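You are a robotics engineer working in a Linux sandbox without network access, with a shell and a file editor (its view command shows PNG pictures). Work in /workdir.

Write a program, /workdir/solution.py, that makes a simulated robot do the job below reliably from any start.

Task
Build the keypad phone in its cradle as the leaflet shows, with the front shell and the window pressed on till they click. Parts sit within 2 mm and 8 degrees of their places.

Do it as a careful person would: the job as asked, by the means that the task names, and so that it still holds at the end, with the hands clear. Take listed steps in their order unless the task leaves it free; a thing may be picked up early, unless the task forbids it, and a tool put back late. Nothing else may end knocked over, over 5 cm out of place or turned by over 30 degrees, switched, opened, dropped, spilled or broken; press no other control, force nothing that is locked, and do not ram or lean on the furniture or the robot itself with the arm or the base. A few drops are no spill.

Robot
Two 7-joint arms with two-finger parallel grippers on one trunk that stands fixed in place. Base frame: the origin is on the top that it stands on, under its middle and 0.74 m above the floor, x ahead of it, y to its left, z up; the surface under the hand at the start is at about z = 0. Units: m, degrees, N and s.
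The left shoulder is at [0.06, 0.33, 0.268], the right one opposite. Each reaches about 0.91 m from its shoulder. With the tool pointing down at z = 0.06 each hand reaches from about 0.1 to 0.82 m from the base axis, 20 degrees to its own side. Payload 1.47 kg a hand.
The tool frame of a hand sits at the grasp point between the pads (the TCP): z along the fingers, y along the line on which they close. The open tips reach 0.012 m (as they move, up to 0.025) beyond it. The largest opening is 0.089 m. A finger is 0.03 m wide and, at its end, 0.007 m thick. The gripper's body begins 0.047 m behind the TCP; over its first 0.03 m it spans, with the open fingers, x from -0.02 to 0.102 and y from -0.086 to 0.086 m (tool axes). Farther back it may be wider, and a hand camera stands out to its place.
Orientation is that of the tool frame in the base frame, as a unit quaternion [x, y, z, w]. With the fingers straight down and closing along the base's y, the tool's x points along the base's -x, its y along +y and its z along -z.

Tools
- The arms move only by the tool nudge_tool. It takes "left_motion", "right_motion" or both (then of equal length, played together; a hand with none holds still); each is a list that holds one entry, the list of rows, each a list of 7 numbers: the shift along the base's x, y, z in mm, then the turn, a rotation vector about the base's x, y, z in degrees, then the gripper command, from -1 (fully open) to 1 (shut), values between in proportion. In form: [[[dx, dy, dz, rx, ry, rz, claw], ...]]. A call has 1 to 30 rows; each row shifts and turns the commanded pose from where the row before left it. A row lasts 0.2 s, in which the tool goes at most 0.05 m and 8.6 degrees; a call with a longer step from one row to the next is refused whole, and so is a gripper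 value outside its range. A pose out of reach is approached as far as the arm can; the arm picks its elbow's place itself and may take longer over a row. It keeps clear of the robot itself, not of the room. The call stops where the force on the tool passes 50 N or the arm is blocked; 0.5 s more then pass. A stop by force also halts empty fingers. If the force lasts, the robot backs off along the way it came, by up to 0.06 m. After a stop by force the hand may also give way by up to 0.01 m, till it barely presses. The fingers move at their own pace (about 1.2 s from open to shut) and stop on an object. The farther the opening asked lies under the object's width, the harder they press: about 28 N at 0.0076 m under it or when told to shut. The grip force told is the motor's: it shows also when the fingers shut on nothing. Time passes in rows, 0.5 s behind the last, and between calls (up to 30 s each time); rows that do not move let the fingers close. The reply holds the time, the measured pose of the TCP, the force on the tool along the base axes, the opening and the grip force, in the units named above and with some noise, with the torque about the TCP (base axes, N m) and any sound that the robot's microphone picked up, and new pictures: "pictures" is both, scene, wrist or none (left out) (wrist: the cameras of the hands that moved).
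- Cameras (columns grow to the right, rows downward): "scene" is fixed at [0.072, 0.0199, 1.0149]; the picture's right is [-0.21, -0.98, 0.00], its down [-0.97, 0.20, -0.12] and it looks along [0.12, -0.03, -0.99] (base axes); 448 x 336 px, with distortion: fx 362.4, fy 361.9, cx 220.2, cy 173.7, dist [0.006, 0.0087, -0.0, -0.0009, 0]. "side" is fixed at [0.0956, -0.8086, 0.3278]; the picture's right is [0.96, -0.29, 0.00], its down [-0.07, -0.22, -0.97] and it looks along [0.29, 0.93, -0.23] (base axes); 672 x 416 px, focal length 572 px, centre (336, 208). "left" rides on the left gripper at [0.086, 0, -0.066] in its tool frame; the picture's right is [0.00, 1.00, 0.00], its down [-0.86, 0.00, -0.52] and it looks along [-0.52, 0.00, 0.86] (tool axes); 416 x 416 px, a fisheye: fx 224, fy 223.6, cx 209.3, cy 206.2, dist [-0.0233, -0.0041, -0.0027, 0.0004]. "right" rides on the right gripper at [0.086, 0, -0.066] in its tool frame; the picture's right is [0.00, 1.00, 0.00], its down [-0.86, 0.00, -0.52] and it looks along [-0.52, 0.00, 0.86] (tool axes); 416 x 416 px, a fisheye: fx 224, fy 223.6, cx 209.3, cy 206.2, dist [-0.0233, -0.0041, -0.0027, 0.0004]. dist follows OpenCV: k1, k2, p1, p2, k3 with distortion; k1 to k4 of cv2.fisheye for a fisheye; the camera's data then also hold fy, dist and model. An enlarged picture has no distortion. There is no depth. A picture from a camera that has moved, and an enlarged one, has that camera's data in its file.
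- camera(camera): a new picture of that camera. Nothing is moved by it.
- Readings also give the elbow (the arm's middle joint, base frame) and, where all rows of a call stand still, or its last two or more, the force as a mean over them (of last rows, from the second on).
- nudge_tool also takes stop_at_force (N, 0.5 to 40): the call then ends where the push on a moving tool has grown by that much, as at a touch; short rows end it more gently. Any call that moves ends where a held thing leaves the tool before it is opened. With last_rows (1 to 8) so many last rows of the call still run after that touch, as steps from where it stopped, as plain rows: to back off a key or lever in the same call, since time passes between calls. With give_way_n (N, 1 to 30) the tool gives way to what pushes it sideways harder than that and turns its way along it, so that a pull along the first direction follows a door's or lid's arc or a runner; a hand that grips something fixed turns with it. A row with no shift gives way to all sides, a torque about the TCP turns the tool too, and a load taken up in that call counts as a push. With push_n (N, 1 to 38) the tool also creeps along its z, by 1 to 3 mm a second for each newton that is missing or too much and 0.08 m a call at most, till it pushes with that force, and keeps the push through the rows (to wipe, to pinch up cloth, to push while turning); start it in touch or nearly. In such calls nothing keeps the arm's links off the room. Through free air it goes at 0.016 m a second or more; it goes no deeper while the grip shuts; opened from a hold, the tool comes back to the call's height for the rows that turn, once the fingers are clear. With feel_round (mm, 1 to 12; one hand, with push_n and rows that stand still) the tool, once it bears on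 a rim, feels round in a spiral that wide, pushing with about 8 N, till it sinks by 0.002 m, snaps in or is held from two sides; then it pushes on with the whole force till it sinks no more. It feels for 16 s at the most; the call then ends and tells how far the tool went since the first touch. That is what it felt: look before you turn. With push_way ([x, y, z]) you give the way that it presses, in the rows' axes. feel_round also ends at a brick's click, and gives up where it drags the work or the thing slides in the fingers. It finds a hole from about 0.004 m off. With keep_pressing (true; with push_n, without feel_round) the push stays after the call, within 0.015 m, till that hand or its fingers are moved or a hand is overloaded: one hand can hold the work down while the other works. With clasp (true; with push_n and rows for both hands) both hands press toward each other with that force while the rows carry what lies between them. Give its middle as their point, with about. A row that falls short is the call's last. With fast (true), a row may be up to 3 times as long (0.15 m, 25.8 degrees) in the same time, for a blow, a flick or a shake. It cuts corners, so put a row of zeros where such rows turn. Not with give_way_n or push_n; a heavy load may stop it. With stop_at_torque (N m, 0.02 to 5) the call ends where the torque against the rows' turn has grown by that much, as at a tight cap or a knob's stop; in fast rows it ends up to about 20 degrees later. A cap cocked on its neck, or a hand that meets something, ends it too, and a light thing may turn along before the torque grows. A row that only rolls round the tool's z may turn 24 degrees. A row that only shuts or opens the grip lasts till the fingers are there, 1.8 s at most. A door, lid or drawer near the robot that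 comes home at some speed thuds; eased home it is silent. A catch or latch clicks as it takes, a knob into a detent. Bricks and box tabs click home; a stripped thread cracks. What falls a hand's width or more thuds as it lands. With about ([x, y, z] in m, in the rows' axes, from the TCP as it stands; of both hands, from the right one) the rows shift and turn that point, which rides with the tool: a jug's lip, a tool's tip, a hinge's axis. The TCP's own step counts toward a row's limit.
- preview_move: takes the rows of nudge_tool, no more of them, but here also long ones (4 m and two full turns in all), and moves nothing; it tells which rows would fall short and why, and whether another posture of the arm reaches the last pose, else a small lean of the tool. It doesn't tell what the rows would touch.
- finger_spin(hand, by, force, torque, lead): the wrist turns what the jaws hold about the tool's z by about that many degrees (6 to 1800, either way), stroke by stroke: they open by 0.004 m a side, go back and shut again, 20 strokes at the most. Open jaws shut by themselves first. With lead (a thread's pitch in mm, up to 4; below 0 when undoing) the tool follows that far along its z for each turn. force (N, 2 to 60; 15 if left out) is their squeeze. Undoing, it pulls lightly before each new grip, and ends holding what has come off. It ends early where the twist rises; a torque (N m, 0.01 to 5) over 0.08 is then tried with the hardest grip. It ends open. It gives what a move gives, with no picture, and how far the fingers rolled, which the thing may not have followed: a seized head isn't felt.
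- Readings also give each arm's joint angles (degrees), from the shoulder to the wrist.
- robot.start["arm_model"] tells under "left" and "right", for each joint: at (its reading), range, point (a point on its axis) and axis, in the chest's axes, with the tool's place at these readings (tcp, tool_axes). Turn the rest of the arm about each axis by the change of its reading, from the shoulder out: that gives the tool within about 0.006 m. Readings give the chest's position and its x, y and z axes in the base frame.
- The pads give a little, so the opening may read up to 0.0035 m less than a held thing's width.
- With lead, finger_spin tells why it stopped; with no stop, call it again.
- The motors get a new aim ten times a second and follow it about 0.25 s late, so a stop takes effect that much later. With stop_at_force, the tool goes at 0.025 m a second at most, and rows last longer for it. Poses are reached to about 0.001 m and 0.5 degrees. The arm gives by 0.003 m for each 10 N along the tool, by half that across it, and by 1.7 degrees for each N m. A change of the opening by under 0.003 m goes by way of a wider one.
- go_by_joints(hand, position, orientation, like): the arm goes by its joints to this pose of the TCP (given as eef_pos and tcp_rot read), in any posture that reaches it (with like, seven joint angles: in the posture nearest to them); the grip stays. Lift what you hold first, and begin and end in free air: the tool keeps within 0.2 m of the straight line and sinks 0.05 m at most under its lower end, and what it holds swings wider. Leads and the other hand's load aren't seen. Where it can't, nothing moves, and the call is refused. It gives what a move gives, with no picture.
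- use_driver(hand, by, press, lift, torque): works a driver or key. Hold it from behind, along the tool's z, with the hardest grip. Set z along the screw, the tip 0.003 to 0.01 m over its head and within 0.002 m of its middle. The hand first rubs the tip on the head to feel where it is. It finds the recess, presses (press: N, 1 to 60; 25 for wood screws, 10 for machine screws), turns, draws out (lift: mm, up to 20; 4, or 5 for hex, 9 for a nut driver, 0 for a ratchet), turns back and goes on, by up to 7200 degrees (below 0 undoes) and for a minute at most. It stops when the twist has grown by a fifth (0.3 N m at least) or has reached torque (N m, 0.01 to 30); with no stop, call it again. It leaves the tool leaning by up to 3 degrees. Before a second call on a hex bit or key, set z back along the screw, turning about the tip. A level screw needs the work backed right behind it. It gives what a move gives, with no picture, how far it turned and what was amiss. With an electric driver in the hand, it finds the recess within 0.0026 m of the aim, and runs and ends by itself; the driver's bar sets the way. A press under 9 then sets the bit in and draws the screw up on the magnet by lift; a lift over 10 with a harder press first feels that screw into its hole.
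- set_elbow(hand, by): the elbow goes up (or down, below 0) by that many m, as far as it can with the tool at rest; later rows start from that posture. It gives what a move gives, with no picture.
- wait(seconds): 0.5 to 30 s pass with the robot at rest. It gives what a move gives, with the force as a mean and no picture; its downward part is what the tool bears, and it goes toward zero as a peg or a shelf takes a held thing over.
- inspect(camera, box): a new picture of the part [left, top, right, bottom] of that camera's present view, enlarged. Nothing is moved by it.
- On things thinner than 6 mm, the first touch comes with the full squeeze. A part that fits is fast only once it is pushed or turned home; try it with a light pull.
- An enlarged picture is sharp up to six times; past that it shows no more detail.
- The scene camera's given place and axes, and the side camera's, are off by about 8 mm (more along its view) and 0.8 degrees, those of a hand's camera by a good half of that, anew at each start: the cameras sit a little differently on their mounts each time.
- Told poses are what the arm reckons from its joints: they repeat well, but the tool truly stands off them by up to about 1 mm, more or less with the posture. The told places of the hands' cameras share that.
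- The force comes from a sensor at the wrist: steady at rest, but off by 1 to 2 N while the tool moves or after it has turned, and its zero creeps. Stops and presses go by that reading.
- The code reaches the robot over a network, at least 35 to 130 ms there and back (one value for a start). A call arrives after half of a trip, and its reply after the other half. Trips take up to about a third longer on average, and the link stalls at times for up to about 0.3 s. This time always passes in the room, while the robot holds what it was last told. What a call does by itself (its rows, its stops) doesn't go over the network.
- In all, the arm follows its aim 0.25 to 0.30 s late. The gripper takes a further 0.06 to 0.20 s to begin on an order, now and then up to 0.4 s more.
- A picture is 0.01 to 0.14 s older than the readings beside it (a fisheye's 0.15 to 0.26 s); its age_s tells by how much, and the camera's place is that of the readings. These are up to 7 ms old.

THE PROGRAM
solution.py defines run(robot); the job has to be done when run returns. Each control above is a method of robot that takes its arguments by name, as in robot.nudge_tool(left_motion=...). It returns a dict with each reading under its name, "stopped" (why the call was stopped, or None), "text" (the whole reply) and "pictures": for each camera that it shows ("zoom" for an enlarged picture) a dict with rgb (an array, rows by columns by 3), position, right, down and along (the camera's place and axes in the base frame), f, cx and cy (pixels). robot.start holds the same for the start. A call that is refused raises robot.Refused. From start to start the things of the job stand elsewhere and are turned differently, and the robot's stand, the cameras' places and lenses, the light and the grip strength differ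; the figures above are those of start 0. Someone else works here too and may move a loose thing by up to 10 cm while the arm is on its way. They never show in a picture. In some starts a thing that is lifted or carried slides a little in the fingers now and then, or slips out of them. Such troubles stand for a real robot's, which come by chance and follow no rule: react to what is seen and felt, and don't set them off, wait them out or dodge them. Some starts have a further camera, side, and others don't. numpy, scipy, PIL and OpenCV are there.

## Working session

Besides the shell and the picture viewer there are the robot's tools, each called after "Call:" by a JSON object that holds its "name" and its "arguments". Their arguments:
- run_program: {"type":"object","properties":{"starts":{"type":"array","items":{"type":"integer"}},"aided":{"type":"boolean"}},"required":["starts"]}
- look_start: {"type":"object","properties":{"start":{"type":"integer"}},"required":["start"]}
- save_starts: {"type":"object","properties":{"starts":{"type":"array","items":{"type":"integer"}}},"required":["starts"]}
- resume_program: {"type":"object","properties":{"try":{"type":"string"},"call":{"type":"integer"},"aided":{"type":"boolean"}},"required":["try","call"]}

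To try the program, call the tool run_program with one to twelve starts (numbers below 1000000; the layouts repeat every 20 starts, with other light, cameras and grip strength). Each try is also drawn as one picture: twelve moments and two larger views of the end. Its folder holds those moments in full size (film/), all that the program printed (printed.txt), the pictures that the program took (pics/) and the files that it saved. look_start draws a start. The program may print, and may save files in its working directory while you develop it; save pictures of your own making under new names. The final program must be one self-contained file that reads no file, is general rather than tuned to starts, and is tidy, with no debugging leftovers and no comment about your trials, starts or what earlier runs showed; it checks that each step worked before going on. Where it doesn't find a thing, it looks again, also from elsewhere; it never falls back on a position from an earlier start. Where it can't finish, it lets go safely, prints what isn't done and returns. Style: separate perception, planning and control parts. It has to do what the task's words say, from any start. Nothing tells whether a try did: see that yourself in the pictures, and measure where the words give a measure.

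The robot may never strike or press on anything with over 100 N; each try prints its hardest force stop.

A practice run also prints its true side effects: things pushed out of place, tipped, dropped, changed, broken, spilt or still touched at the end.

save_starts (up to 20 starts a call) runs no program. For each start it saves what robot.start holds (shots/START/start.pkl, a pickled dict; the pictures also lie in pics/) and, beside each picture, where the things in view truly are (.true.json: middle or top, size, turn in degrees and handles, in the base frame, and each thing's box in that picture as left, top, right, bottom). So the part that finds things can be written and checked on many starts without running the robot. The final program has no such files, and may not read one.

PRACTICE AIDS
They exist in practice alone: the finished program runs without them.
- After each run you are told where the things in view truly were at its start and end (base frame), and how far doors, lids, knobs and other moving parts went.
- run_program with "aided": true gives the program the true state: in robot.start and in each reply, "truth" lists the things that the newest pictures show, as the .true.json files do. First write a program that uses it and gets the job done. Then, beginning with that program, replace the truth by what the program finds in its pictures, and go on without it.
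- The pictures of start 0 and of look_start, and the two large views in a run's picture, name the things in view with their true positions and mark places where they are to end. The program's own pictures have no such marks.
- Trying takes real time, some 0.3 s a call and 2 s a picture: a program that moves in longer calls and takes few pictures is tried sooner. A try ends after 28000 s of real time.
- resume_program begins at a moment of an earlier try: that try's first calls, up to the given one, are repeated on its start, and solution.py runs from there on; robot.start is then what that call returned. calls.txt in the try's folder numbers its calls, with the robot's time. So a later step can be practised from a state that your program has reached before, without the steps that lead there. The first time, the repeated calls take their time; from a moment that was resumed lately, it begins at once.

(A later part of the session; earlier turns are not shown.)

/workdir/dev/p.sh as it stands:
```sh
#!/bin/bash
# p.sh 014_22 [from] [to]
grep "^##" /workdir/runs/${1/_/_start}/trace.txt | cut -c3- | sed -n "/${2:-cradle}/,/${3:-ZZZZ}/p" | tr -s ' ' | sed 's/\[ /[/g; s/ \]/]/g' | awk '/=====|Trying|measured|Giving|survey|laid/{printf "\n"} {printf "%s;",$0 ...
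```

View /workdir/v/a.png

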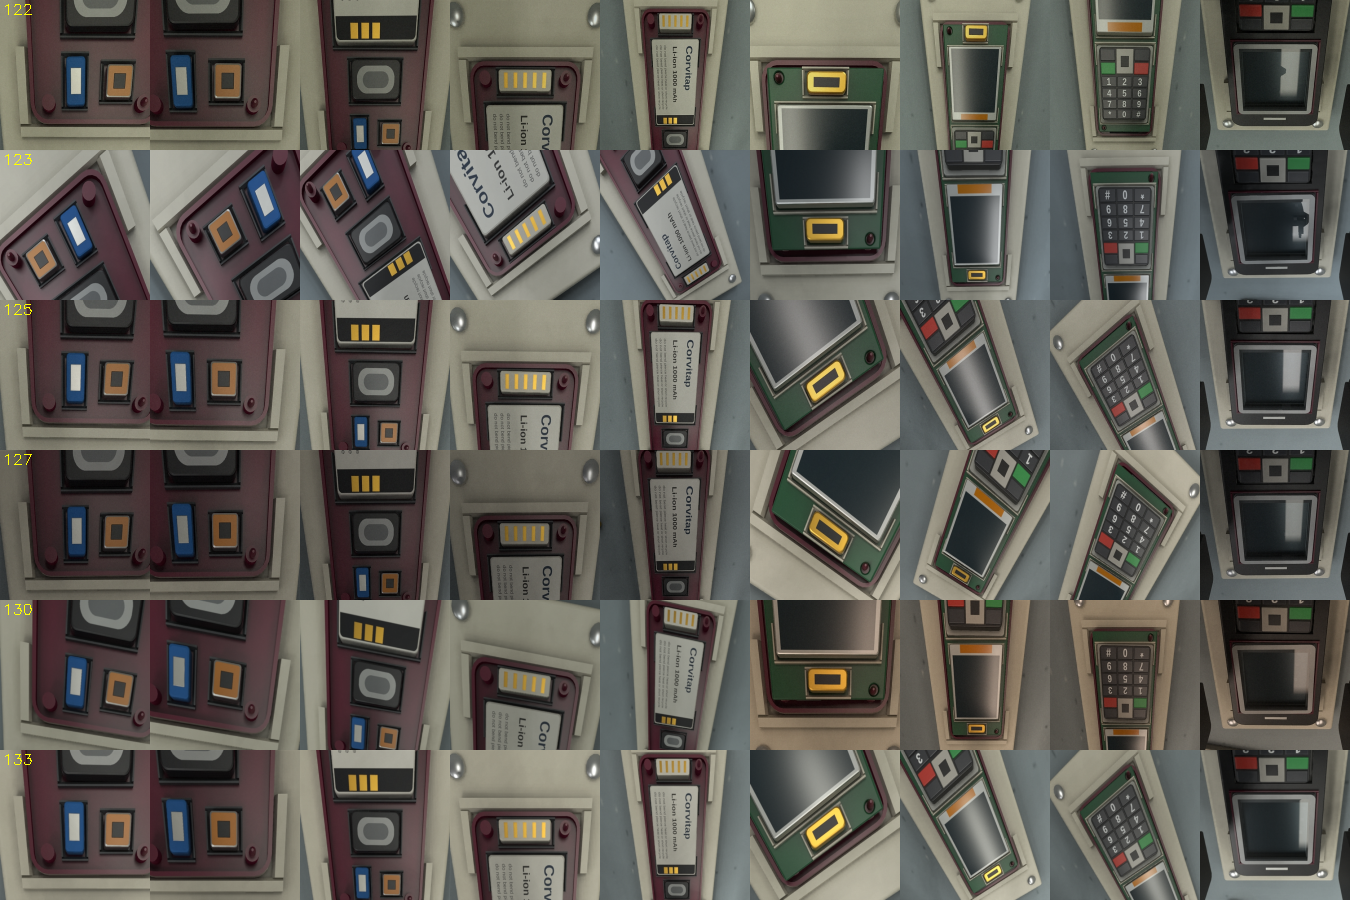

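Call:
{"name": "run_program", "arguments": {"starts": [125,130,107,104,134,135,136,137,138,139,140,141], "aided": true}}

```text
start 125: the program ran to its end; ended at 1173 s after 854 calls; force stops 0; side effects: none; picture: runs/031_start125/film.png
truly, at the start (base frame, m): antenna block middle [0.252, 0.237, 0.008], turned 3.0 degrees; loudspeaker middle [0.298, 0.182, 0.007], turned -154.0 degrees; camera module middle [0.195, 0.271, 0.008], turned -169.0 degrees; vibration motor middle [0.143, 0.05, 0.003], turned 168.0 degrees; grey battery middle [0.379, -0.018, 0.003], turned -160.0 degrees; main board middle [0.316, 0.287, 0.013], turned -64.0 degrees; key mat middle [0.304, -0.297, 0.015], turned -58.0 degrees; small display middle [0.259, -0.225, 0.014], turned -58.0 degrees; earpiece middle [0.153, 0.021, 0.002], turned -67.0 degrees; front shell middle [0.389, -0.197, 0.011], turned -58.0 degrees; display window middle [0.316, -0.195, 0.013], turned -58.0 degrees; parts board middle [0.335, -0.23, 0.006], turned -58.0 degrees; leaflet middle [0.611, -0.035, 0.133], turned -83.0 degrees; back shell middle [0.293, 0.02, 0.018], turned -90.0 degrees; parts board middle [0.272, 0.266, 0.006], turned -64.0 degrees; connector bracket middle [0.365, -0.449, 0.007], turned -90.0 degrees
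truly, at the end (base frame, m): loudspeaker middle [0.293, -0.004, 0.016], turned 89.0 degrees; vibration motor middle [0.286, -0.024, 0.016], turned 90.0 degrees; grey battery middle [0.294, 0.034, 0.016], turned -90.0 degrees; main board middle [0.293, 0.019, 0.021], turned -90.0 degrees; key mat middle [0.293, 0.044, 0.024], turned -90.0 degrees; small display middle [0.293, -0.002, 0.023], turned -90.0 degrees; earpiece middle [0.293, -0.03, 0.023], turned 90.0 degrees; front shell middle [0.293, 0.02, 0.022], turned -90.0 degrees; display window middle [0.293, -0.002, 0.028], turned 91.0 degrees
Trying again: the vibration motor slipped out of the fingers.
Trying again: the camera module slipped out of the fingers.
Trying again: the main board slipped out of the fingers.
The phone is built.
real 2301

start 130: the program ran to its end; ended at 850 s after 451 calls; force stops 0; side effects: none; picture: runs/031_start130/film.png
truly, at the start (base frame, m): antenna block middle [0.461, 0.199, 0.003], turned 1.0 degrees; loudspeaker middle [0.112, 0.098, 0.003], turned -54.0 degrees; camera module middle [0.41, -0.036, 0.003], turned 19.0 degrees; grey battery middle [0.149, 0.223, 0.003], turned 131.0 degrees; main board middle [0.381, 0.212, 0.013], turned -82.0 degrees; key mat middle [0.13, -0.188, 0.015], turned -105.0 degrees; small display middle [0.151, -0.106, 0.014], turned -105.0 degrees; earpiece middle [0.297, -0.342, 0.002], turned 126.0 degrees; front shell middle [0.261, -0.181, 0.011], turned -105.0 degrees; display window middle [0.212, -0.127, 0.013], turned -105.0 degrees; leaflet middle [0.6, 0.114, 0.133], turned -93.0 degrees; back shell middle [0.293, 0.02, 0.018], turned -90.0 degrees; parts board middle [0.334, 0.206,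 0.006], turned -82.0 degrees; connector bracket middle [0.365, -0.449, 0.007], turned -90.0 degrees; parts board middle [0.2, -0.165, 0.006], turned -105.0 degrees; new battery middle [0.365, -0.517, 0.014], turned -90.0 degrees
truly, at the end (base frame, m): antenna block middle [0.461, 0.199, 0.003], turned 1.0 degrees; loudspeaker middle [0.023, 0.052, 0.003], turned -54.0 degrees; camera module middle [0.3, -0.024, 0.016], turned 180.0 degrees; vibration motor middle [0.286, -0.024, 0.016], turned 91.0 degrees; grey battery middle [0.149, 0.223, 0.003], turned 131.0 degrees; main board middle [0.381, 0.212, 0.013], turned -82.0 degrees; key mat middle [0.13, -0.188, 0.015], turned -105.0 degrees; small display middle [0.151, -0.106, 0.014], turned -105.0 degrees; earpiece middle [0.297, -0.342, 0.002], turned 126.0 degrees; front shell middle [0.261, -0.181, 0.011], turned -105.0 degrees; display window middle [0.212, -0.127, 0.013], turned -105.0 degrees
Trying again: the fingers did not meet the loudspeaker.
Trying again: no hand can get at the loudspeaker.
Trying again: no hand can get at the loudspeaker.
Trying again: no hand can get at the loudspeaker.
Trying again: no hand can get at the loudspeaker.
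Trying again: no hand can get at the loudspeaker.
Trying again: no hand can get at the loudspeaker.
Trying again: no hand can get at the loudspeaker.
Trying again: no hand can get at the loudspeaker.
Trying again: no hand can get at the loudspeaker.
Trying again: no hand can get at the loudspeaker.
Trying again: no hand can get at the loudspeaker.
Trying again: no hand can get at the loudspeaker.
Trying again: no hand can get at the loudspeaker.
Trying again: no hand can get at the loudspeaker.
Trying again: no hand can get at the loudspeaker.
Trying again: no hand can get at the loudspeaker.
Trying again: no hand can get at the loudspeaker.
Giving up: the loudspeaker would not go in.
Not done: loudspeaker, antenna block, battery, main board, earpiece, display, key mat, front shell, display window.
real 2036

start 107: the program ran to its end; ended at 1270 s after 891 calls; force stops 0; side effects: none; picture: runs/031_start107/film.png
truly, at the start (base frame, m): antenna block middle [0.108, 0.02, 0.003], turned 41.0 degrees; loudspeaker middle [0.337, 0.207, 0.008], turned 124.0 degrees; camera module middle [0.333, 0.309, 0.003], turned 33.0 degrees; vibration motor middle [0.135, 0.198, 0.003], turned 31.0 degrees; grey battery middle [0.377, -0.082, 0.003], turned 136.0 degrees; main board middle [0.348, 0.14, 0.013], turned -91.0 degrees; key mat middle [0.25, -0.391, 0.015], turned -65.0 degrees; small display middle [0.214, -0.314, 0.014], turned -65.0 degrees; earpiece middle [0.174, -0.059, 0.002], turned -46.0 degrees; front shell middle [0.346, -0.303, 0.011], turned -65.0 degrees; display window middle [0.274, -0.292, 0.013], turned -65.0 degrees; leaflet middle [0.559, -0.121, 0.133], turned -89.0 degrees; connector bracket middle [0.315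, -0.549, 0.007], turned -90.0 degrees; parts board middle [0.289, -0.329, 0.006], turned -65.0 degrees; new battery middle [0.315, -0.617, 0.014], turned -90.0 degrees; parts board middle [0.3, 0.141, 0.006], turned -91.0 degrees
truly, at the end (base frame, m): antenna block middle [0.243, -0.03, 0.016], turned -90.0 degrees; loudspeaker middle [0.243, -0.104, 0.016], turned 90.0 degrees; camera module middle [0.251, -0.124, 0.016], turned 90.0 degrees; vibration motor middle [0.236, -0.124, 0.016], turned -90.0 degrees; grey battery middle [0.243, -0.065, 0.016], turned -90.0 degrees; main board middle [0.243, -0.08, 0.021], turned -90.0 degrees; key mat middle [0.243, -0.055, 0.024], turned -90.0 degrees; small display middle [0.244, -0.102, 0.023], turned -90.0 degrees; earpiece middle [0.244, -0.128, 0.023], turned 90.0 degrees; front shell middle [0.243, -0.08, 0.022], turned -90.0 degrees; display window middle [0.243, -0.102, 0.028], turned 90.0 degrees
Trying again: the fingers did not meet the vibration motor.
Trying again: the right arm cannot get past the robot itself.
Trying again: the right arm cannot get past the robot itself.
Trying again: no hand can get at the vibration motor.
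Trying again: the vibration motor does not sit in its seat.
Trying again: the camera module slipped out of the fingers.
Trying again: the battery slipped out of the fingers.
The phone is built.
real 2378

start 104: the program ran to its end; ended at 794 s after 588 calls; force stops 0; side effects: none; picture: runs/031_start104/film.png
truly, at the start (base frame, m): antenna block middle [0.061, 0.129, 0.003], turned 145.0 degrees; loudspeaker middle [0.2, 0.303, 0.003], turned -45.0 degrees; camera module middle [0.213, 0.193, 0.003], turned 42.0 degrees; vibration motor middle [0.249, 0.349, 0.003], turned -50.0 degrees; grey battery middle [0.331, 0.245, 0.008], turned 98.0 degrees; main board middle [0.432, 0.241, 0.013], turned -91.0 degrees; key mat middle [0.294, -0.24, 0.015], turned -100.0 degrees; small display middle [0.309, -0.156, 0.014], turned -100.0 degrees; front shell middle [0.424, -0.223, 0.011], turned -100.0 degrees; display window middle [0.371, -0.172, 0.013], turned -100.0 degrees; parts board middle [0.384, 0.242, 0.006], turned -91.0 degrees; leaflet middle [0.593, 0.01, 0.133], turned -91.0 degrees; back shell middle [0.293, 0.02, 0.018], turned -90.0 degrees; parts board middle [0.362, -0.211, 0.006], turned -100.0 degrees
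truly, at the end (base frame, m): antenna block middle [0.293, 0.069, 0.016], turned -90.0 degrees; loudspeaker middle [0.293, -0.004, 0.016], turned -90.0 degrees; camera module middle [0.301, -0.024, 0.016], turned 179.0 degrees; vibration motor middle [0.286, -0.024, 0.016], turned 90.0 degrees; grey battery middle [0.293, 0.035, 0.016], turned -90.0 degrees; main board middle [0.294, 0.02, 0.021], turned -90.0 degrees; key mat middle [0.294, 0.046, 0.024], turned -91.0 degrees; small display middle [0.294, -0.001, 0.023], turned -90.0 degrees; front shell middle [0.293, 0.02, 0.022], turned -90.0 degrees; display window middle [0.293, -0.002, 0.028], turned 90.0 degrees
The phone is built.
real 1794

start 134: the program ran to its end; ended at 1005 s after 731 calls; force stops 0; side effects: none; picture: runs/031_start134/film.png
truly, at the start (base frame, m): antenna block middle [0.273, 0.202, 0.008], turned 87.0 degrees; loudspeaker middle [0.286, 0.371, 0.003], turned -56.0 degrees; camera module middle [0.368, 0.151, 0.008], turned 1.0 degrees; vibration motor middle [0.377, 0.004, 0.003], turned -45.0 degrees; grey battery middle [0.321, 0.287, 0.006], turned -119.0 degrees; main board middle [0.334, 0.186, 0.013], turned -91.0 degrees; key mat middle [0.17, -0.196, 0.015], turned -122.0 degrees; small display middle [0.215, -0.124, 0.014], turned -122.0 degrees; earpiece middle [0.426, 0.039, 0.002], turned 46.0 degrees; front shell middle [0.298, -0.228, 0.011], turned -122.0 degrees; display window middle [0.267, -0.162, 0.013], turned -122.0 degrees; leaflet middle [0.569, -0.025, 0.133], turned -93.0 degrees; back shell middle [0.293, 0.02, 0.018], turned -90.0 degrees; parts board middle [0.286, 0.187, 0.006], turned -91.0 degrees; parts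 board middle [0.244, -0.195, 0.006], turned -122.0 degrees
truly, at the end (base frame, m): antenna block middle [0.293, 0.069, 0.016], turned -90.0 degrees; loudspeaker middle [0.293, -0.004, 0.016], turned -91.0 degrees; camera module middle [0.301, -0.025, 0.016], turned 180.0 degrees; vibration motor middle [0.286, -0.024, 0.016], turned -90.0 degrees; grey battery middle [0.294, 0.035, 0.016], turned -90.0 degrees; main board middle [0.293, 0.02, 0.021], turned -90.0 degrees; key mat middle [0.294, 0.045, 0.024], turned -91.0 degrees; small display middle [0.293, -0.001, 0.023], turned -90.0 degrees; earpiece middle [0.293, -0.028, 0.023], turned -91.0 degrees; front shell middle [0.293, 0.02, 0.022], turned -90.0 degrees; display window middle [0.293, -0.002, 0.028], turned 90.0 degrees
Trying again: the key mat slipped out of the fingers.
The phone is built.
real 2199

start 135: the program ran to its end; ended at 3295 s after 2183 calls; force stops 0; side effects: none; picture: runs/031_start135/film.png
truly, at the start (base frame, m): antenna block middle [0.143, 0.147, 0.003], turned 153.0 degrees; loudspeaker middle [0.35, 0.169, 0.008], turned -45.0 degrees; camera module middle [0.075, 0.232, 0.003], turned 149.0 degrees; vibration motor middle [0.407, 0.167, 0.008], turned -111.0 degrees; grey battery middle [0.124, 0.084, 0.003], turned 170.0 degrees; main board middle [0.373, 0.103, 0.013], turned -90.0 degrees; key mat middle [0.249, -0.318, 0.015], turned -82.0 degrees; small display middle [0.237, -0.234, 0.014], turned -82.0 degrees; earpiece middle [0.294, -0.428, 0.002], turned 60.0 degrees; front shell middle [0.367, -0.26, 0.011], turned -82.0 degrees; display window middle [0.301, -0.23, 0.013], turned -82.0 degrees; leaflet middle [0.545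, -0.093, 0.133], turned -88.0 degrees; back shell middle [0.293, -0.08, 0.018], turned -90.0 degrees; parts board middle [0.325, 0.103, 0.006], turned -90.0 degrees; parts board middle [0.305, -0.27, 0.006], turned -82.0 degrees; connector bracket middle [0.365, -0.549, 0.007], turned -90.0 degrees
truly, at the end (base frame, m): loudspeaker middle [0.293, -0.104, 0.016], turned -91.0 degrees; vibration motor middle [0.286, -0.124, 0.016], turned -90.0 degrees; grey battery middle [0.293, -0.065, 0.016], turned -90.0 degrees; main board middle [0.293, -0.08, 0.021], turned -90.0 degrees; key mat middle [0.244, -0.316, 0.015], turned -82.0 degrees; small display middle [0.231, -0.23, 0.014], turned -82.0 degrees; earpiece middle [0.297, -0.426, 0.002], turned -117.0 degrees; front shell middle [0.367, -0.26, 0.011], turned -82.0 degrees; display window middle [0.307, -0.235, 0.013], turned -81.0 degrees
Trying again: the earpiece slipped out of the fingers.
Trying again: the left arm has no clear way.
Giving up: the earpiece is nowhere to be seen.
Not done: earpiece, display, key mat, front shell, display window.
real 5316

start 136: the program ran to its end; ended at 942 s after 666 calls; force stops 0; side effects: none; picture: runs/031_start136/film.png
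truly, at the start (base frame, m): antenna block middle [0.176, 0.133, 0.003], turned -171.0 degrees; loudspeaker middle [0.3, 0.28, 0.003], turned -29.0 degrees; camera module middle [0.366, -0.153, 0.003], turned 17.0 degrees; grey battery middle [0.379, 0.008, 0.003], turned 9.0 degrees; main board middle [0.34, 0.17, 0.013], turned -86.0 degrees; key mat middle [0.176, -0.299, 0.015], turned -90.0 degrees; small display middle [0.176, -0.214, 0.014], turned -90.0 degrees; earpiece middle [0.409, -0.25, 0.002], turned -177.0 degrees; front shell middle [0.301, -0.259, 0.011], turned -90.0 degrees; display window middle [0.24, -0.219, 0.013], turned -90.0 degrees; leaflet middle [0.557, 0.001, 0.133], turned -84.0 degrees; connector bracket middle [0.315, -0.499, 0.007], turned -90.0 degrees; new battery middle [0.315, -0.567, 0.014], turned -90.0 degrees; parts board middle [0.273, -0.565, 0.006], turned -90.0 degrees; new screen middle [0.231, -0.565, 0.012], turned -90.0 degrees; back shell middle [0.243, -0.03, 0.018], turned -90.0 degrees
truly, at the end (base frame, m): antenna block middle [0.243, 0.019, 0.016], turned 90.0 degrees; loudspeaker middle [0.244, -0.054, 0.016], turned 88.0 degrees; camera module middle [0.251, -0.075, 0.016], turned 180.0 degrees; grey battery middle [0.243, -0.015, 0.016], turned -90.0 degrees; main board middle [0.244, -0.03, 0.021], turned -90.0 degrees; key mat middle [0.243, -0.005, 0.024], turned -90.0 degrees; small display middle [0.244, -0.052, 0.023], turned -90.0 degrees; earpiece middle [0.244, -0.079, 0.023], turned 90.0 degrees; front shell middle [0.243, -0.03, 0.022], turned -90.0 degrees; display window middle [0.243, -0.052, 0.028], turned 90.0 degrees
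The phone is built.
real 2040

start 137: the program ran to its end; ended at 429 s after 238 calls; force stops 0; side effects: none; picture: runs/031_start137/film.png
truly, at the start (base frame, m): antenna block middle [0.169, 0.527, 0.003], turned -56.0 degrees; loudspeaker middle [0.426, 0.463, 0.007], turned -180.0 degrees; camera module middle [0.339, 0.396, 0.003], turned -89.0 degrees; vibration motor middle [0.227, 0.373, 0.003], turned -177.0 degrees; grey battery middle [0.363, 0.621, 0.006], turned 48.0 degrees; main board middle [0.385, 0.517, 0.013], turned -89.0 degrees; key mat middle [0.192, 0.046, 0.015], turned -65.0 degrees; small display middle [0.157, 0.123, 0.014], turned -65.0 degrees; earpiece middle [0.343, 0.298, 0.002], turned -51.0 degrees; front shell middle [0.29, 0.134, 0.011], turned -65.0 degrees; display window middle [0.217, 0.145, 0.013], turned -65.0 degrees; connector bracket middle [0.365, -0.149, 0.007], turned -90.0 degrees; parts board middle [0.232, 0.108, 0.006], turned -65.0 degrees; leaflet middle [0.582, 0.34, 0.133], turned -94.0 degrees; new battery middle [0.365, -0.217, 0.014], turned -90.0 degrees; parts board middle [0.323, -0.215, 0.006], turned -90.0 degrees
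truly, at the end (base frame, m): antenna block middle [0.169, 0.527, 0.003], turned -56.0 degrees; loudspeaker middle [0.426, 0.463, 0.007], turned -180.0 degrees; vibration motor middle [0.227, 0.373, 0.003], turned -177.0 degrees; grey battery middle [0.363, 0.621, 0.006], turned 48.0 degrees; main board middle [0.385, 0.517, 0.013], turned -89.0 degrees; key mat middle [0.192, 0.046, 0.015], turned -65.0 degrees; small display middle [0.157, 0.123, 0.014], turned -65.0 degrees; front shell middle [0.29, 0.134, 0.011], turned -65.0 degrees; display window middle [0.217, 0.145, 0.013], turned -65.0 degrees
Trying again: no hand can get at the vibration motor.
Trying again: no hand can get at the vibration motor.
Trying again: no hand can get at the vibration motor.
Trying again: no hand can get at the vibration motor.
Trying again: no hand can get at the vibration motor.
Trying again: no hand can get at the vibration motor.
Trying again: no hand can get at the vibration motor.
Trying again: no hand can get at the vibration motor.
Trying again: no hand can get at the vibration motor.
Trying again: no hand can get at the vibration motor.
Trying again: no hand can get at the vibration motor.
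Trying again: no hand can get at the vibration motor.
Trying again: no hand can get at the vibration motor.
Trying again: no hand can get at the vibration motor.
Trying again: no hand can get at the vibration motor.
Trying again: no hand can get at the vibration motor.
Trying again: no hand can get at the vibration motor.
Trying again: no hand can get at the vibration motor.
Giving up: the vibration motor would not go in.
Not done: vibration motor, camera module, loudspeaker, antenna block, battery, main board, earpiece, display, key mat, front shell, display window.
real 1267

start 138: the program ran to its end; ended at 1987 s after 1453 calls; force stops 0; side effects: none; picture: runs/031_start138/film.png
truly, at the start (base frame, m): antenna block middle [0.304, 0.28, 0.008], turned -4.0 degrees; loudspeaker middle [0.221, 0.096, 0.003], turned 63.0 degrees; camera module middle [0.441, 0.197, 0.003], turned -123.0 degrees; vibration motor middle [0.371, 0.181, 0.003], turned 0.0 degrees; grey battery middle [0.377, -0.016, 0.003], turned -116.0 degrees; main board middle [0.278, 0.24, 0.013], turned -100.0 degrees; key mat middle [0.193, -0.26, 0.015], turned -88.0 degrees; small display middle [0.191, -0.175, 0.014], turned -88.0 degrees; earpiece middle [0.425, 0.001, 0.002], turned 27.0 degrees; front shell middle [0.317, -0.217, 0.011], turned -88.0 degrees; display window middle [0.255, -0.178, 0.013], turned -88.0 degrees; leaflet middle [0.58, 0.122, 0.133], turned -93.0 degrees; back shell middle [0.293, 0.02, 0.018], turned -90.0 degrees; parts board middle [0.254, -0.218, 0.006], turned -88.0 degrees; parts board middle [0.231, 0.249, 0.006], turned -100.0 degrees; connector bracket middle [0.365, -0.449, 0.007], turned -90.0 degrees
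truly, at the end (base frame, m): antenna block middle [0.293, 0.069, 0.016], turned 90.0 degrees; loudspeaker middle [0.293, -0.004, 0.016], turned -92.0 degrees; vibration motor middle [0.285, -0.024, 0.016], turned -93.0 degrees; grey battery middle [0.293, 0.035, 0.016], turned -90.0 degrees; main board middle [0.293, 0.019, 0.021], turned -90.0 degrees; key mat middle [0.293, 0.044, 0.024], turned -90.0 degrees; small display middle [0.293, -0.003, 0.023], turned -90.0 degrees; earpiece middle [0.293, -0.029, 0.023], turned -90.0 degrees; front shell middle [0.293, 0.02, 0.022], turned -90.0 degrees; display window middle [0.293, -0.002, 0.028], turned 91.0 degrees
Trying again: the camera module slipped out of the fingers.
Trying again: the antenna block slipped out of the fingers.
Trying again: the battery slipped out of the fingers.
Trying again: the battery slipped out of the fingers.
Trying again: the key mat does not sit in its seat.
Trying again: the key mat does not sit in its seat.
Trying again: the key mat does not sit in its seat.
The phone is built.
real 3322

start 139: the program ran to its end; ended at 845 s after 622 calls; force stops 0; side effects: none; picture: runs/031_start139/film.png
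truly, at the start (base frame, m): antenna block middle [0.346, 0.228, 0.008], turned 135.0 degrees; loudspeaker middle [0.136, 0.24, 0.003], turned 21.0 degrees; camera module middle [0.446, 0.079, 0.003], turned -9.0 degrees; vibration motor middle [0.426, 0.009, 0.003], turned -141.0 degrees; grey battery middle [0.38, 0.027, 0.003], turned 92.0 degrees; main board middle [0.404, 0.233, 0.013], turned -97.0 degrees; key mat middle [0.289, -0.277, 0.015], turned -65.0 degrees; small display middle [0.253, -0.2, 0.014], turned -65.0 degrees; earpiece middle [0.313, -0.067, 0.002], turned -72.0 degrees; front shell middle [0.386, -0.189, 0.011], turned -65.0 degrees; display window middle [0.313, -0.178, 0.013], turned -65.0 degrees; parts board middle [0.328, -0.215, 0.006], turned -65.0 degrees; leaflet middle [0.597, 0.018, 0.133], turned -96.0 degrees; parts board middle [0.356, 0.239, 0.006], turned -97.0 degrees; back shell middle [0.293, 0.02, 0.018], turned -90.0 degrees; connector bracket middle [0.365, -0.449, 0.007], turned -90.0 degrees
truly, at the end (base frame, m): antenna block middle [0.293, 0.069, 0.016], turned -91.0 degrees; loudspeaker middle [0.293, -0.004, 0.016], turned 90.0 degrees; grey battery middle [0.293, 0.035, 0.016], turned -90.0 degrees; main board middle [0.294, 0.021, 0.021], turned -90.0 degrees; key mat middle [0.294, 0.045, 0.024], turned -90.0 degrees; small display middle [0.294, -0.001, 0.023], turned -90.0 degrees; earpiece middle [0.294, -0.028, 0.023], turned 89.0 degrees; front shell middle [0.293, 0.02, 0.022], turned -90.0 degrees; display window middle [0.293, -0.002, 0.028], turned 90.0 degrees
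The phone is built.
real 1865

start 140: the program ran to its end; ended at 893 s after 645 calls; force stops 0; side effects: none; picture: runs/031_start140/film.png
truly, at the start (base frame, m): antenna block middle [0.173, 0.205, 0.008], turned -176.0 degrees; loudspeaker middle [0.439, 0.012, 0.003], turned 139.0 degrees; grey battery middle [0.296, 0.31, 0.006], turned -142.0 degrees; main board middle [0.292, 0.21, 0.013], turned -87.0 degrees; key mat middle [0.21, -0.256, 0.015], turned -105.0 degrees; small display middle [0.233, -0.174, 0.014], turned -105.0 degrees; earpiece middle [0.405, -0.031, 0.002], turned -145.0 degrees; front shell middle [0.342, -0.25, 0.011], turned -105.0 degrees; display window middle [0.293, -0.196, 0.013], turned -105.0 degrees; leaflet middle [0.58, 0.022, 0.133], turned -86.0 degrees; parts board middle [0.245, 0.208, 0.006], turned -87.0 degrees; back shell middle [0.293, 0.02, 0.018], turned -90.0 degrees; parts board middle [0.281, -0.234, 0.006], turned -105.0 degrees
truly, at the end (base frame, m): antenna block middle [0.293, 0.07, 0.016], turned 89.0 degrees; loudspeaker middle [0.293, -0.004, 0.016], turned -91.0 degrees; grey battery middle [0.293, 0.036, 0.016], turned -90.0 degrees; main board middle [0.293, 0.021, 0.021], turned -90.0 degrees; key mat middle [0.293, 0.045, 0.024], turned -90.0 degrees; small display middle [0.293, -0.001, 0.023], turned -90.0 degrees; earpiece middle [0.293, -0.028, 0.023], turned 90.0 degrees; front shell middle [0.293, 0.02, 0.022], turned -91.0 degrees; display window middle [0.293, -0.002, 0.028], turned 89.0 degrees
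Trying again: the fingers did not get hold of the battery.
The phone is built.
real 2005

start 141: the program ran to its end; ended at 983 s after 708 calls; force stops 0; side effects: none; picture: runs/031_start141/film.png
truly, at the start (base frame, m): antenna block middle [0.277, 0.154, 0.008], turned -112.0 degrees; loudspeaker middle [0.303, -0.171, 0.003], turned 43.0 degrees; camera module middle [0.389, -0.054, 0.003], turned 100.0 degrees; vibration motor middle [0.32, 0.148, 0.008], turned -41.0 degrees; grey battery middle [0.188, 0.224, 0.003], turned 58.0 degrees; main board middle [0.389, 0.13, 0.013], turned -95.0 degrees; key mat middle [0.341, -0.337, 0.015], turned -97.0 degrees; small display middle [0.352, -0.253, 0.014], turned -97.0 degrees; front shell middle [0.47, -0.313, 0.011], turned -97.0 degrees; display window middle [0.414, -0.266, 0.013], turned -97.0 degrees; leaflet middle [0.55, 0.04, 0.133], turned -91.0 degrees; parts board middle [0.341, 0.134, 0.006], turned -95.0 degrees; parts board middle [0.408, -0.306, 0.006], turned -97.0 degrees; back shell middle [0.293, -0.08, 0.018], turned -90.0 degrees; connector bracket middle [0.365, -0.549, 0.007], turned -90.0 degrees
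truly, at the end (base frame, m): antenna block middle [0.293, -0.031, 0.016], turned 90.0 degrees; loudspeaker middle [0.293, -0.105, 0.016], turned -91.0 degrees; camera module middle [0.301, -0.125, 0.016], turned -90.0 degrees; grey battery middle [0.293, -0.065, 0.016], turned -90.0 degrees; main board middle [0.294, -0.08, 0.021], turned -90.0 degrees; key mat middle [0.294, -0.056, 0.024], turned -90.0 degrees; small display middle [0.294, -0.102, 0.023], turned -90.0 degrees; front shell middle [0.293, -0.08, 0.022], turned -90.0 degrees; display window middle [0.293, -0.102, 0.028], turned 90.0 degrees
Trying again: the fingers did not meet the camera module.
The phone is built.
real 2074
```

```bash
cd /workdir; W=330 dev/p.sh 031_137 | head -8; echo; W=330 dev/p.sh 031_130 | head -14; echo; W=330 dev/p.sh 031_135 "= ear" | head -24;  echo; W=400 dev/p.sh 031_107 "= vib" "= cam"
```

```text
 v3 cradle [293.7 317.8 12.] y-89.7 t0.0 leaflet [525.7 369.8 0.] y-3.0 t55.0; feel True [0.1 0.2 4.1]; v6 calibrated left [293.1 319.8 12.1] y-89.4 t0.0; feel True [-0.3 -0. 3.7]; v10 calibrated right [293.3 319.8 11.7] y-89.5 t0.0;
 v40 survey ['loudspeaker OFF [233. 377.8 5.] y0.0 t0.0TRUE 426,463,7 y-180 t46'] ['[338. 517.3 0.] y2.1 t0.0', '[232.9 106.2 0.] y115.2 t0.0'];
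 ===== vibration motor t=109 real 728;
 v42 measured vibration motor left 0.98 [226.6 372.5 0.] y3.8 t0.0 TRUE 227,373,3 y-177 t0; plan NONE; ! the fingers cannot get at the vibration motor; ! the fingers cannot get at the vibration motor; ! no hand can get at the vibration motor;
 Trying again: no hand can get at the vibration motor.;
 v44 measured vibration motor left 0.97 [227. 372.5 0.] y3.8 t0.0 TRUE 227,373,3 y-177 t0; plan NONE; ! the fingers cannot get at the vibration motor; ! the fingers cannot get at the vibration motor; ! no hand can get at the vibration motor;
 Trying again: no hand can get at the vibration motor.;
 v46 measured vibration motor left 0.94 [226.5 371.8 0.] y3.7 t0.0 TRUE 227,373,3 y-177 t0; plan NONE; ! the fingers cannot get at the vibration motor; ! the fingers cannot get at the vibration motor; ! no hand can get at the vibration motor;

 v2 cradle [289.9 17.6 12.] y-90.1 t0.0 leaflet [501.9 121.6 0.] y-3.0 t55.0; feel True [0.3 -0.4 4.5]; v8 calibrated left [293. 19.4 12.5] y-90.1 t0.0; feel True [-0.2 0.2 2.7]; v14 calibrated right [292.7 19.3 10.7] y-90.0 t0.0;
 v44 survey ['camera module OFF [410. -43.1 5.] y24.0 t0.0TRUE 410,-36,3 y19 t0'] ['[334.8 205.3 0.] y7.6 t0.0', '[200.3 -167.7 -0.] y74.9 t0.0'];
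 ===== vibration motor t=119 real 738;
 v46 measured vibration motor right 0.97 [415.2 74.2 0.] y56.7 t0.0 TRUE 416,75,3 y-123 t0; plan right cost 3.6 w6 bite 4.2 drop 1.8 off 12 tilt 0 0 ; touch -1.5; v47 confirm 0.97 [-0.1 -0.5 0.1]; settle False 1 [0. -0.2 0.1]; grip 6.4 6N ; v48 in hand 0.75 [0.3 0.3 -0. 0. 0.2 0.5] TRUE 286,-24,41 y90 t0 exp [285. -24.7 39.8]; v
 ===== camera module t=212 real 867;
 v54 measured camera module right 1.00 [409.1 -36.6 0.] y18.9 t0.0 TRUE 410,-36,3 y19 t0; plan right cost 5.7 w9 bite 4.0 drop 3.4 off 9 tilt 8 270 ; touch -1.2; v55 confirm 1.00 [0.2 0.3 -0.]; feel True [-0.7 -0.4 -0.2]; settle False 3 [0.6 0.3 0.3]; grip 8.8 16N ; v56 in hand 0.76 [-0.3 0.2 0. 0.1 -0.2 0.6] TRUE 301,-24,40 y17
 ===== loudspeaker t=276 real 975;
 v62 measured loudspeaker right 0.99 [111.9 96.4 0.] y126.1 t0.0 TRUE 112,98,3 y-54 t0; plan right cost 2.5 w22 bite 4.2 drop 1.8 off -4 tilt 0 0 ; ! the fingers did not meet the loudspeaker;
 Trying again: the fingers did not meet the loudspeaker.;
 v63 measured loudspeaker right 0.00 NONE near [112. 96. 0.] TRUE 23,52,3 y-54 t0;
 v75 measured loudspeaker right 0.69 [23.3 51.9 0.] y126.5 t0.0 TRUE 23,52,3 y-54 t0; v76 review vibra 0.95 0.39 ; v77 review camer 0.93 1.00 ; plan NONE; ! the fingers cannot get at the loudspeaker; ! the fingers cannot get at the loudspeaker; ! no hand can get at the loudspeaker;
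 Trying again: no hand can get at the loudspeaker.;
 v79 measured loudspeaker right 0.75 [23.5 51.6 0.] y126.4 t0.0 TRUE 23,52,3 y-54 t0; v80 review vibra 0.92 0.40 ; v81 review camer 0.91 1.00 ; plan NONE; ! the fingers cannot get at the loudspeaker; ! the fingers cannot get at the loudspeaker; ! no hand can get at the loudspeaker;
 Trying again: no hand can get at the loudspeaker.;


 ===== earpiece t=568 real 1425;
 v102 measured earpiece right 0.84 [294.5 -428.4 0.] y59.5 t0.0 TRUE 294,-428,2 y60 t0; plan right cost 2.3 w6 bite 3.7 drop 1.8 off -2 tilt 0 0 ; touch 0.0; v103 confirm 0.98 [-0.2 0. -0.1]; feel True [0.8 -0.6 0.2]; settle True 3 [0.1 0.9 0.2]; grip 5.9 11N ; ! the earpiece slipped out of the fingers;
 Trying again: the earpiece slipped out of the fingers.;
 v105 measured earpiece right 0.40 NONE near [332. -339. 8.] TRUE 297,-426,2 y-117 t180;
 v117 measured earpiece right 0.48 NONE near [296. -425. 5.] TRUE 297,-426,2 y-117 t180;
 v119 measured earpiece right 0.39 NONE near [412. -326. 5.] TRUE 297,-426,2 y-117 t180;
 v120 measured earpiece right 0.00 NONE near [252. -527. 5.] TRUE 297,-426,2 y-117 t180;
 v122 measured earpiece right 0.25 NONE near [308. -551. 5.] TRUE 297,-426,2 y-117 t180; ! the right arm has no clear way; ! the right arm has no clear way; ! the right arm has no clear way; ! the left arm has no clear way; ! the left arm has no clear way;
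 v133 measured earpiece left 0.00 NONE near [-64. -24. 5.] TRUE 297,-426,2 y-117 t180; ! the left arm has no clear way; ! the left arm has no clear way; ! the left arm has no clear way;
 v134 measured earpiece right 0.00 NONE near [-70. 146. 5.] TRUE 297,-426,2 y-117 t180;
 v135 measured earpiece right 0.00 NONE near [-90. 142. 5.] TRUE 297,-426,2 y-117 t180;
 v136 measured earpiece right 0.00 NONE near [239. 32. 5.] TRUE 297,-426,2 y-117 t180;
 v147 measured earpiece right 0.00 NONE near [-33. -330. 5.] TRUE 297,-426,2 y-117 t180; ! the right arm has no clear way; ! the right arm has no clear way; ! the right arm has no clear way; ! the left arm has no clear way; ! the left arm has no clear way; ! the left arm has no clear way; ! no hand can get a look at [-68. 11. 9.
 v148 measured earpiece left 0.00 NONE near [-99. -266. 5.] TRUE 297,-426,2 y-117 t180;
 v149 measured earpiece left 0.00 NONE near [-119. -249. 5.] TRUE 297,-426,2 y-117 t180;
 v161 measured earpiece right 0.43 NONE near [349. -541. 5.] TRUE 297,-426,2 y-117 t180;
 v162 measured earpiece left 0.00 NONE near [213. -194. 5.] TRUE 297,-426,2 y-117 t180;
 v163 measured earpiece right 0.00 NONE near [519. -490. 5.] TRUE 297,-426,2 y-117 t180;
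 v165 measured earpiece left 0.36 NONE near [238. -329. 5.] TRUE 297,-426,2 y-117 t180;
 v177 measured earpiece left 0.29 NONE near [379. -170. 5.] TRUE 297,-426,2 y-117 t180;
 v178 measured earpiece left 0.00 NONE near [285. -184. 5.] TRUE 297,-426,2 y-117 t180;
 v180 measured earpiece left 0.25 NONE near [327. -178. 5.] TRUE 297,-426,2 y-117 t180;
 v182 measured earpiece left 0.29 NONE near [307. -181. 5.] TRUE 297,-426,2 y-117 t180;


 ===== vibration motor t=103 real 705;
 v45 measured vibration motor right 0.93 [134.9 198.1 0.] y31.0 t0.0 TRUE 135,198,3 y31 t0; plan right cost 5.9 w6 bite 4.2 drop 2.3 off -12 tilt 15 0 ; ! the fingers did not meet the vibration motor;
 Trying again: the fingers did not meet the vibration motor.;
 v46 measured vibration motor right 0.00 NONE near [135. 198. 0.] TRUE 116,268,3 y57 t0;
 v58 measured vibration motor right 0.98 [115.6 268.1 0.] y57.1 t0.0 TRUE 116,268,3 y57 t0; plan right cost 24.4 w13 bite 3.1 drop 0.0 off -10 tilt 55 None ; ! R; creep right [147.4 220. 79.8] y-43.4 t156.9 [124.7 258.9 63.] y-44.9 t125.0; ! R; ! the right arm cannot get past the robot itself;
 Trying again: the right arm cannot get past the robot itself.;
 v60 measured vibration motor right 0.97 [116. 268.1 0.] y57.0 t0.0 TRUE 116,268,3 y57 t0; plan right cost 25.6 w13 bite 3.1 drop 0.0 off -10 tilt 55 None ; ! R; creep right [129.9 246.6 71.8] y-56.8 t124.9 [123. 257.2 63.] y-57.0 t125.0; ! R; ! the right arm cannot get past the robot itself;
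 Trying again: the right arm cannot get past the robot itself.; ! R; creep right [178.8 171.5 70.1] y126.9 t179.7 [139.9 171.8 92.4] y-117.0 t165.0; ! R; ! the right arm cannot get past the robot itself;
 v62 measured vibration motor right 0.99 [116. 268.1 0.] y57.1 t0.0 TRUE 116,268,3 y57 t0; plan NONE; ! R; creep right [172.1 197.1 135.8] y-96.8 t164.9 [130.7 267.3 63.] y87.1 t134.0; ! R; ! the right arm cannot get past the robot itself; ! R; creep left [260.3 330.4 518.3] y-90.0 t179.8 [130.7 267.3 63.] y87.1 t134.0; ! R; ! the left arm cannot get past the robot itself; ! no hand can get at the
 Trying again: no hand can get at the vibration motor.;
 v64 measured vibration motor left 0.95 [115.6 268.4 0.] y57.1 t0.0 TRUE 116,268,3 y57 t0; plan NONE; ! R; creep left [246.3 331.9 69.2] y27.1 t159.9 [122.3 255.3 63.] y-152.9 t134.0; ! R; crept [-10. -1. 9. 0. 1. -1. -3.]; touch -1.4; dragged to [130.5 255.9 0.] y57.1 t0.0;
 v66 measured vibration motor left 0.96 [134.5 253.4 0.] y57.1 t0.0 TRUE 135,252,3 y57 t0; plan right cost 7.4 w13 bite 3.7 drop 3.2 off 10 tilt 15 0 ; touch 0.7; v67 confirm 0.87 [-0.1 -0.1 0.]; settle False 1 [-0.3 -0. 0.3]; grip 12.8 6N ; v68 in hand 0.79 [1.1 0.2 -0.3 -0.1 0.3 -0.4] TRUE 235,-124,36 y-91 t1 exp [235.2 -124.3 37.1]; v69 seat 0.80 [0.1 0.2 0.]; settle False 1 [0.2 0. 0.3]; v70 c
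 Trying again: the vibration motor does not sit in its seat.;
 v74 measured vibration motor right 0.62 [237.7 -123.6 15.6] y88.2 t20.8 TRUE 237,-124,17 y-91 t18; coax vibration motor [-1.7 -0.1 -1.4 -0. 20.8 1.6]; touch -0.8; v75 confirm 0.71 [-0.6 -0.5 -0.2]; touch 0.1; v76 seat 0.67 [-0.1 -0. 0.]; v77 confirm 0.47 [0.1 -0.1 -0.4]; off [-0.1 0.1 0.4]; done TRUE 236,-123,16 y-90 t0;
 ===== camera module t=446 real 1265;
```

```bash
cd /workdir && python3 dev/views.py 031_130 64 74 75 79 031_135 116 117 123 137; sed -n 1,94p src/50_arms.py
```

```text
# --------------------------------------------------------------------------------------
# Planning: postures and ways of the arms
# --------------------------------------------------------------------------------------

WRIST_TO_TOOL = 247
CAMERA_ON_TOOL = (86, 0, -66)
FULL_OPENING = 88.9
FINGER_WIDTH = 30
SWIVEL = 30                     # of the upper arm, which takes the elbow forward on a reach across the trunk
LOWEST_TRAVEL = 58              # of the tool; the fingertips then clear all that lies about


def tip_reach(opening):
    """How far the fingertips reach beyond the tool's origin; they open along an arc."""
    return np.interp(opening, (0, 5.9, 17.8, 36, 52.8, 70.7, 88.9), (24.35, 24.75, 24.95, 24.4, 22.2, 18.2, 12.3))


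def hovering(goal):
    """The pose straight above the goal at which the hand can travel."""
    return moved(goal, Z * max(LOWEST_TRAVEL + 5 - goal[2, 3], 16))


def hand_spheres(opening):
    """Spheres (x, y, z, radius) that hold the fingers, the gripper, its camera and the wrist."""
    fingers = [(0, side * (opening / 2 + out), z, radius) for side in (-1, 1)
               for out, z, radius in ((0, 10, 16), (10, -25, 22), (12, -65, 32))]
    return np.array(fingers + [(86, 0, -72, 24), (55, 0, -95, 20), (-8, 0, -105, 50),
                               (0, 0, -160, 45), (0, 0, -205, 48), (0, 0, -250, 55)], float)


def hand_outlines(opening):
    """The corners of boxes that hold what the hand's camera sees of the hand itself."""
    tip, gap = tip_reach(opening), opening / 2
    boxes = [((-20, 22), (-60, 60), (-80, -45))]
    for side in (-1, 1):
        boxes += [((-15.5, 15.5), (side * (gap - 0.7), side * (gap + 8)), (tip - 65, tip + 0.5)),
                  ((-9, 9), (side * gap, side * (gap + 14)), (tip - 65, tip - 8)),
                  ((-15.5, 15.5), (side * gap, side * (gap + 40)), (-70, tip - 42))]
    return [np.array(list(itertools.product(*box))) for box in boxes]


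class Arm:
    """The kinematics of an arm."""

    def __init__(self, model, chest):
        self.readings = np.array(model["at"], float)
        self.low, self.high = np.array(model["range"], float).T + [[4], [-4]]
        self.low[5], self.high[5] = 10, 135          # the wrist neither straight nor folded up
        self.points = apply(chest, 1000 * np.array(model["point"]))
        self.axes = unit(np.array(model["axis"], float)) @ chest[:3, :3].T
        self.tool = chest @ frame(1000 * np.array(model["tcp"]), model["tool_axes"])
        self.shoulder = self.points[0]

    def placed(self, joints):
        """The joints' axes, a point on each, and the tool's pose."""
        T, axes, points = np.eye(4), [], []
        for axis, point, angle in zip(self.axes, self.points, joints - self.readings):
            step = turn(axis, angle)
            step[:3, 3] = point - step[:3, :3] @ point
            T = T @ step
            axes.append(T[:3, :3] @ axis)
            points.append(apply(T, point))
        return np.array(axes), np.array(points), T @ self.tool

    def joints_for(self, goal, swivel=0):
        """The joint angles that put the tool at the pose, or None. With no swivel the elbow points straight up."""
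        x, y, _ = apply(goal, -WRIST_TO_TOOL * Z) - self.shoulder
        sense, azimuth = np.sign(self.axes[0, 2]), np.degrees(np.arctan2(y, x))
        roll = sense * (azimuth - yaw_of(goal @ FINGERS_DOWN)) - 180
        joints, free = np.array([sense * azimuth - swivel, 0, swivel, 125, 0, 55, roll]), [0, 1, 3, 4, 5, 6]
        for _ in range(25):
            axes, points, tool = self.placed(joints)
            error = difference(goal, tool) * (1, 1, 1, 5, 5, 5)
            if np.linalg.norm(error) < 0.2:
                joints[6] = wrap(joints[6])
                return joints if np.all((joints > self.low) & (joints < self.high)) else None
            jacobian = np.c_[np.radians(np.cross(axes, tool[:3, 3] - points)), 5 * axes][free]
            step = np.linalg.solve(jacobian @ jacobian.T + 0.05 * np.eye(6), jacobian @ error)
            joints[free] += step * min(1, 25 / np.abs(step).max())
        return None

    def spheres(self, joints, opening):
        """Spheres that hold the upper arm and forearm, spheres that hold the hand, and the tool's pose."""
        axes, points, tool = self.placed(joints)
        elbow, wrist = points[3], points[4]
        crook = wrist + axes[4] * ((elbow - wrist) @ axes[4])
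        links = np.vstack([np.linspace(points[1], points[2], 5), elbow, np.linspace(crook, wrist, 6)])
        hand = hand_spheres(opening)
        hand[:, :3] = apply(tool, hand[:, :3])
        return np.c_[links, (100, 95, 85, 85, 85, 95, 70, 70, 70, 70, 66, 62)], hand, tool


def prism_distance(points, centre, size, radius, bottom, top):
    sideways = Shape(centre, size, radius, []).distance(points)
```

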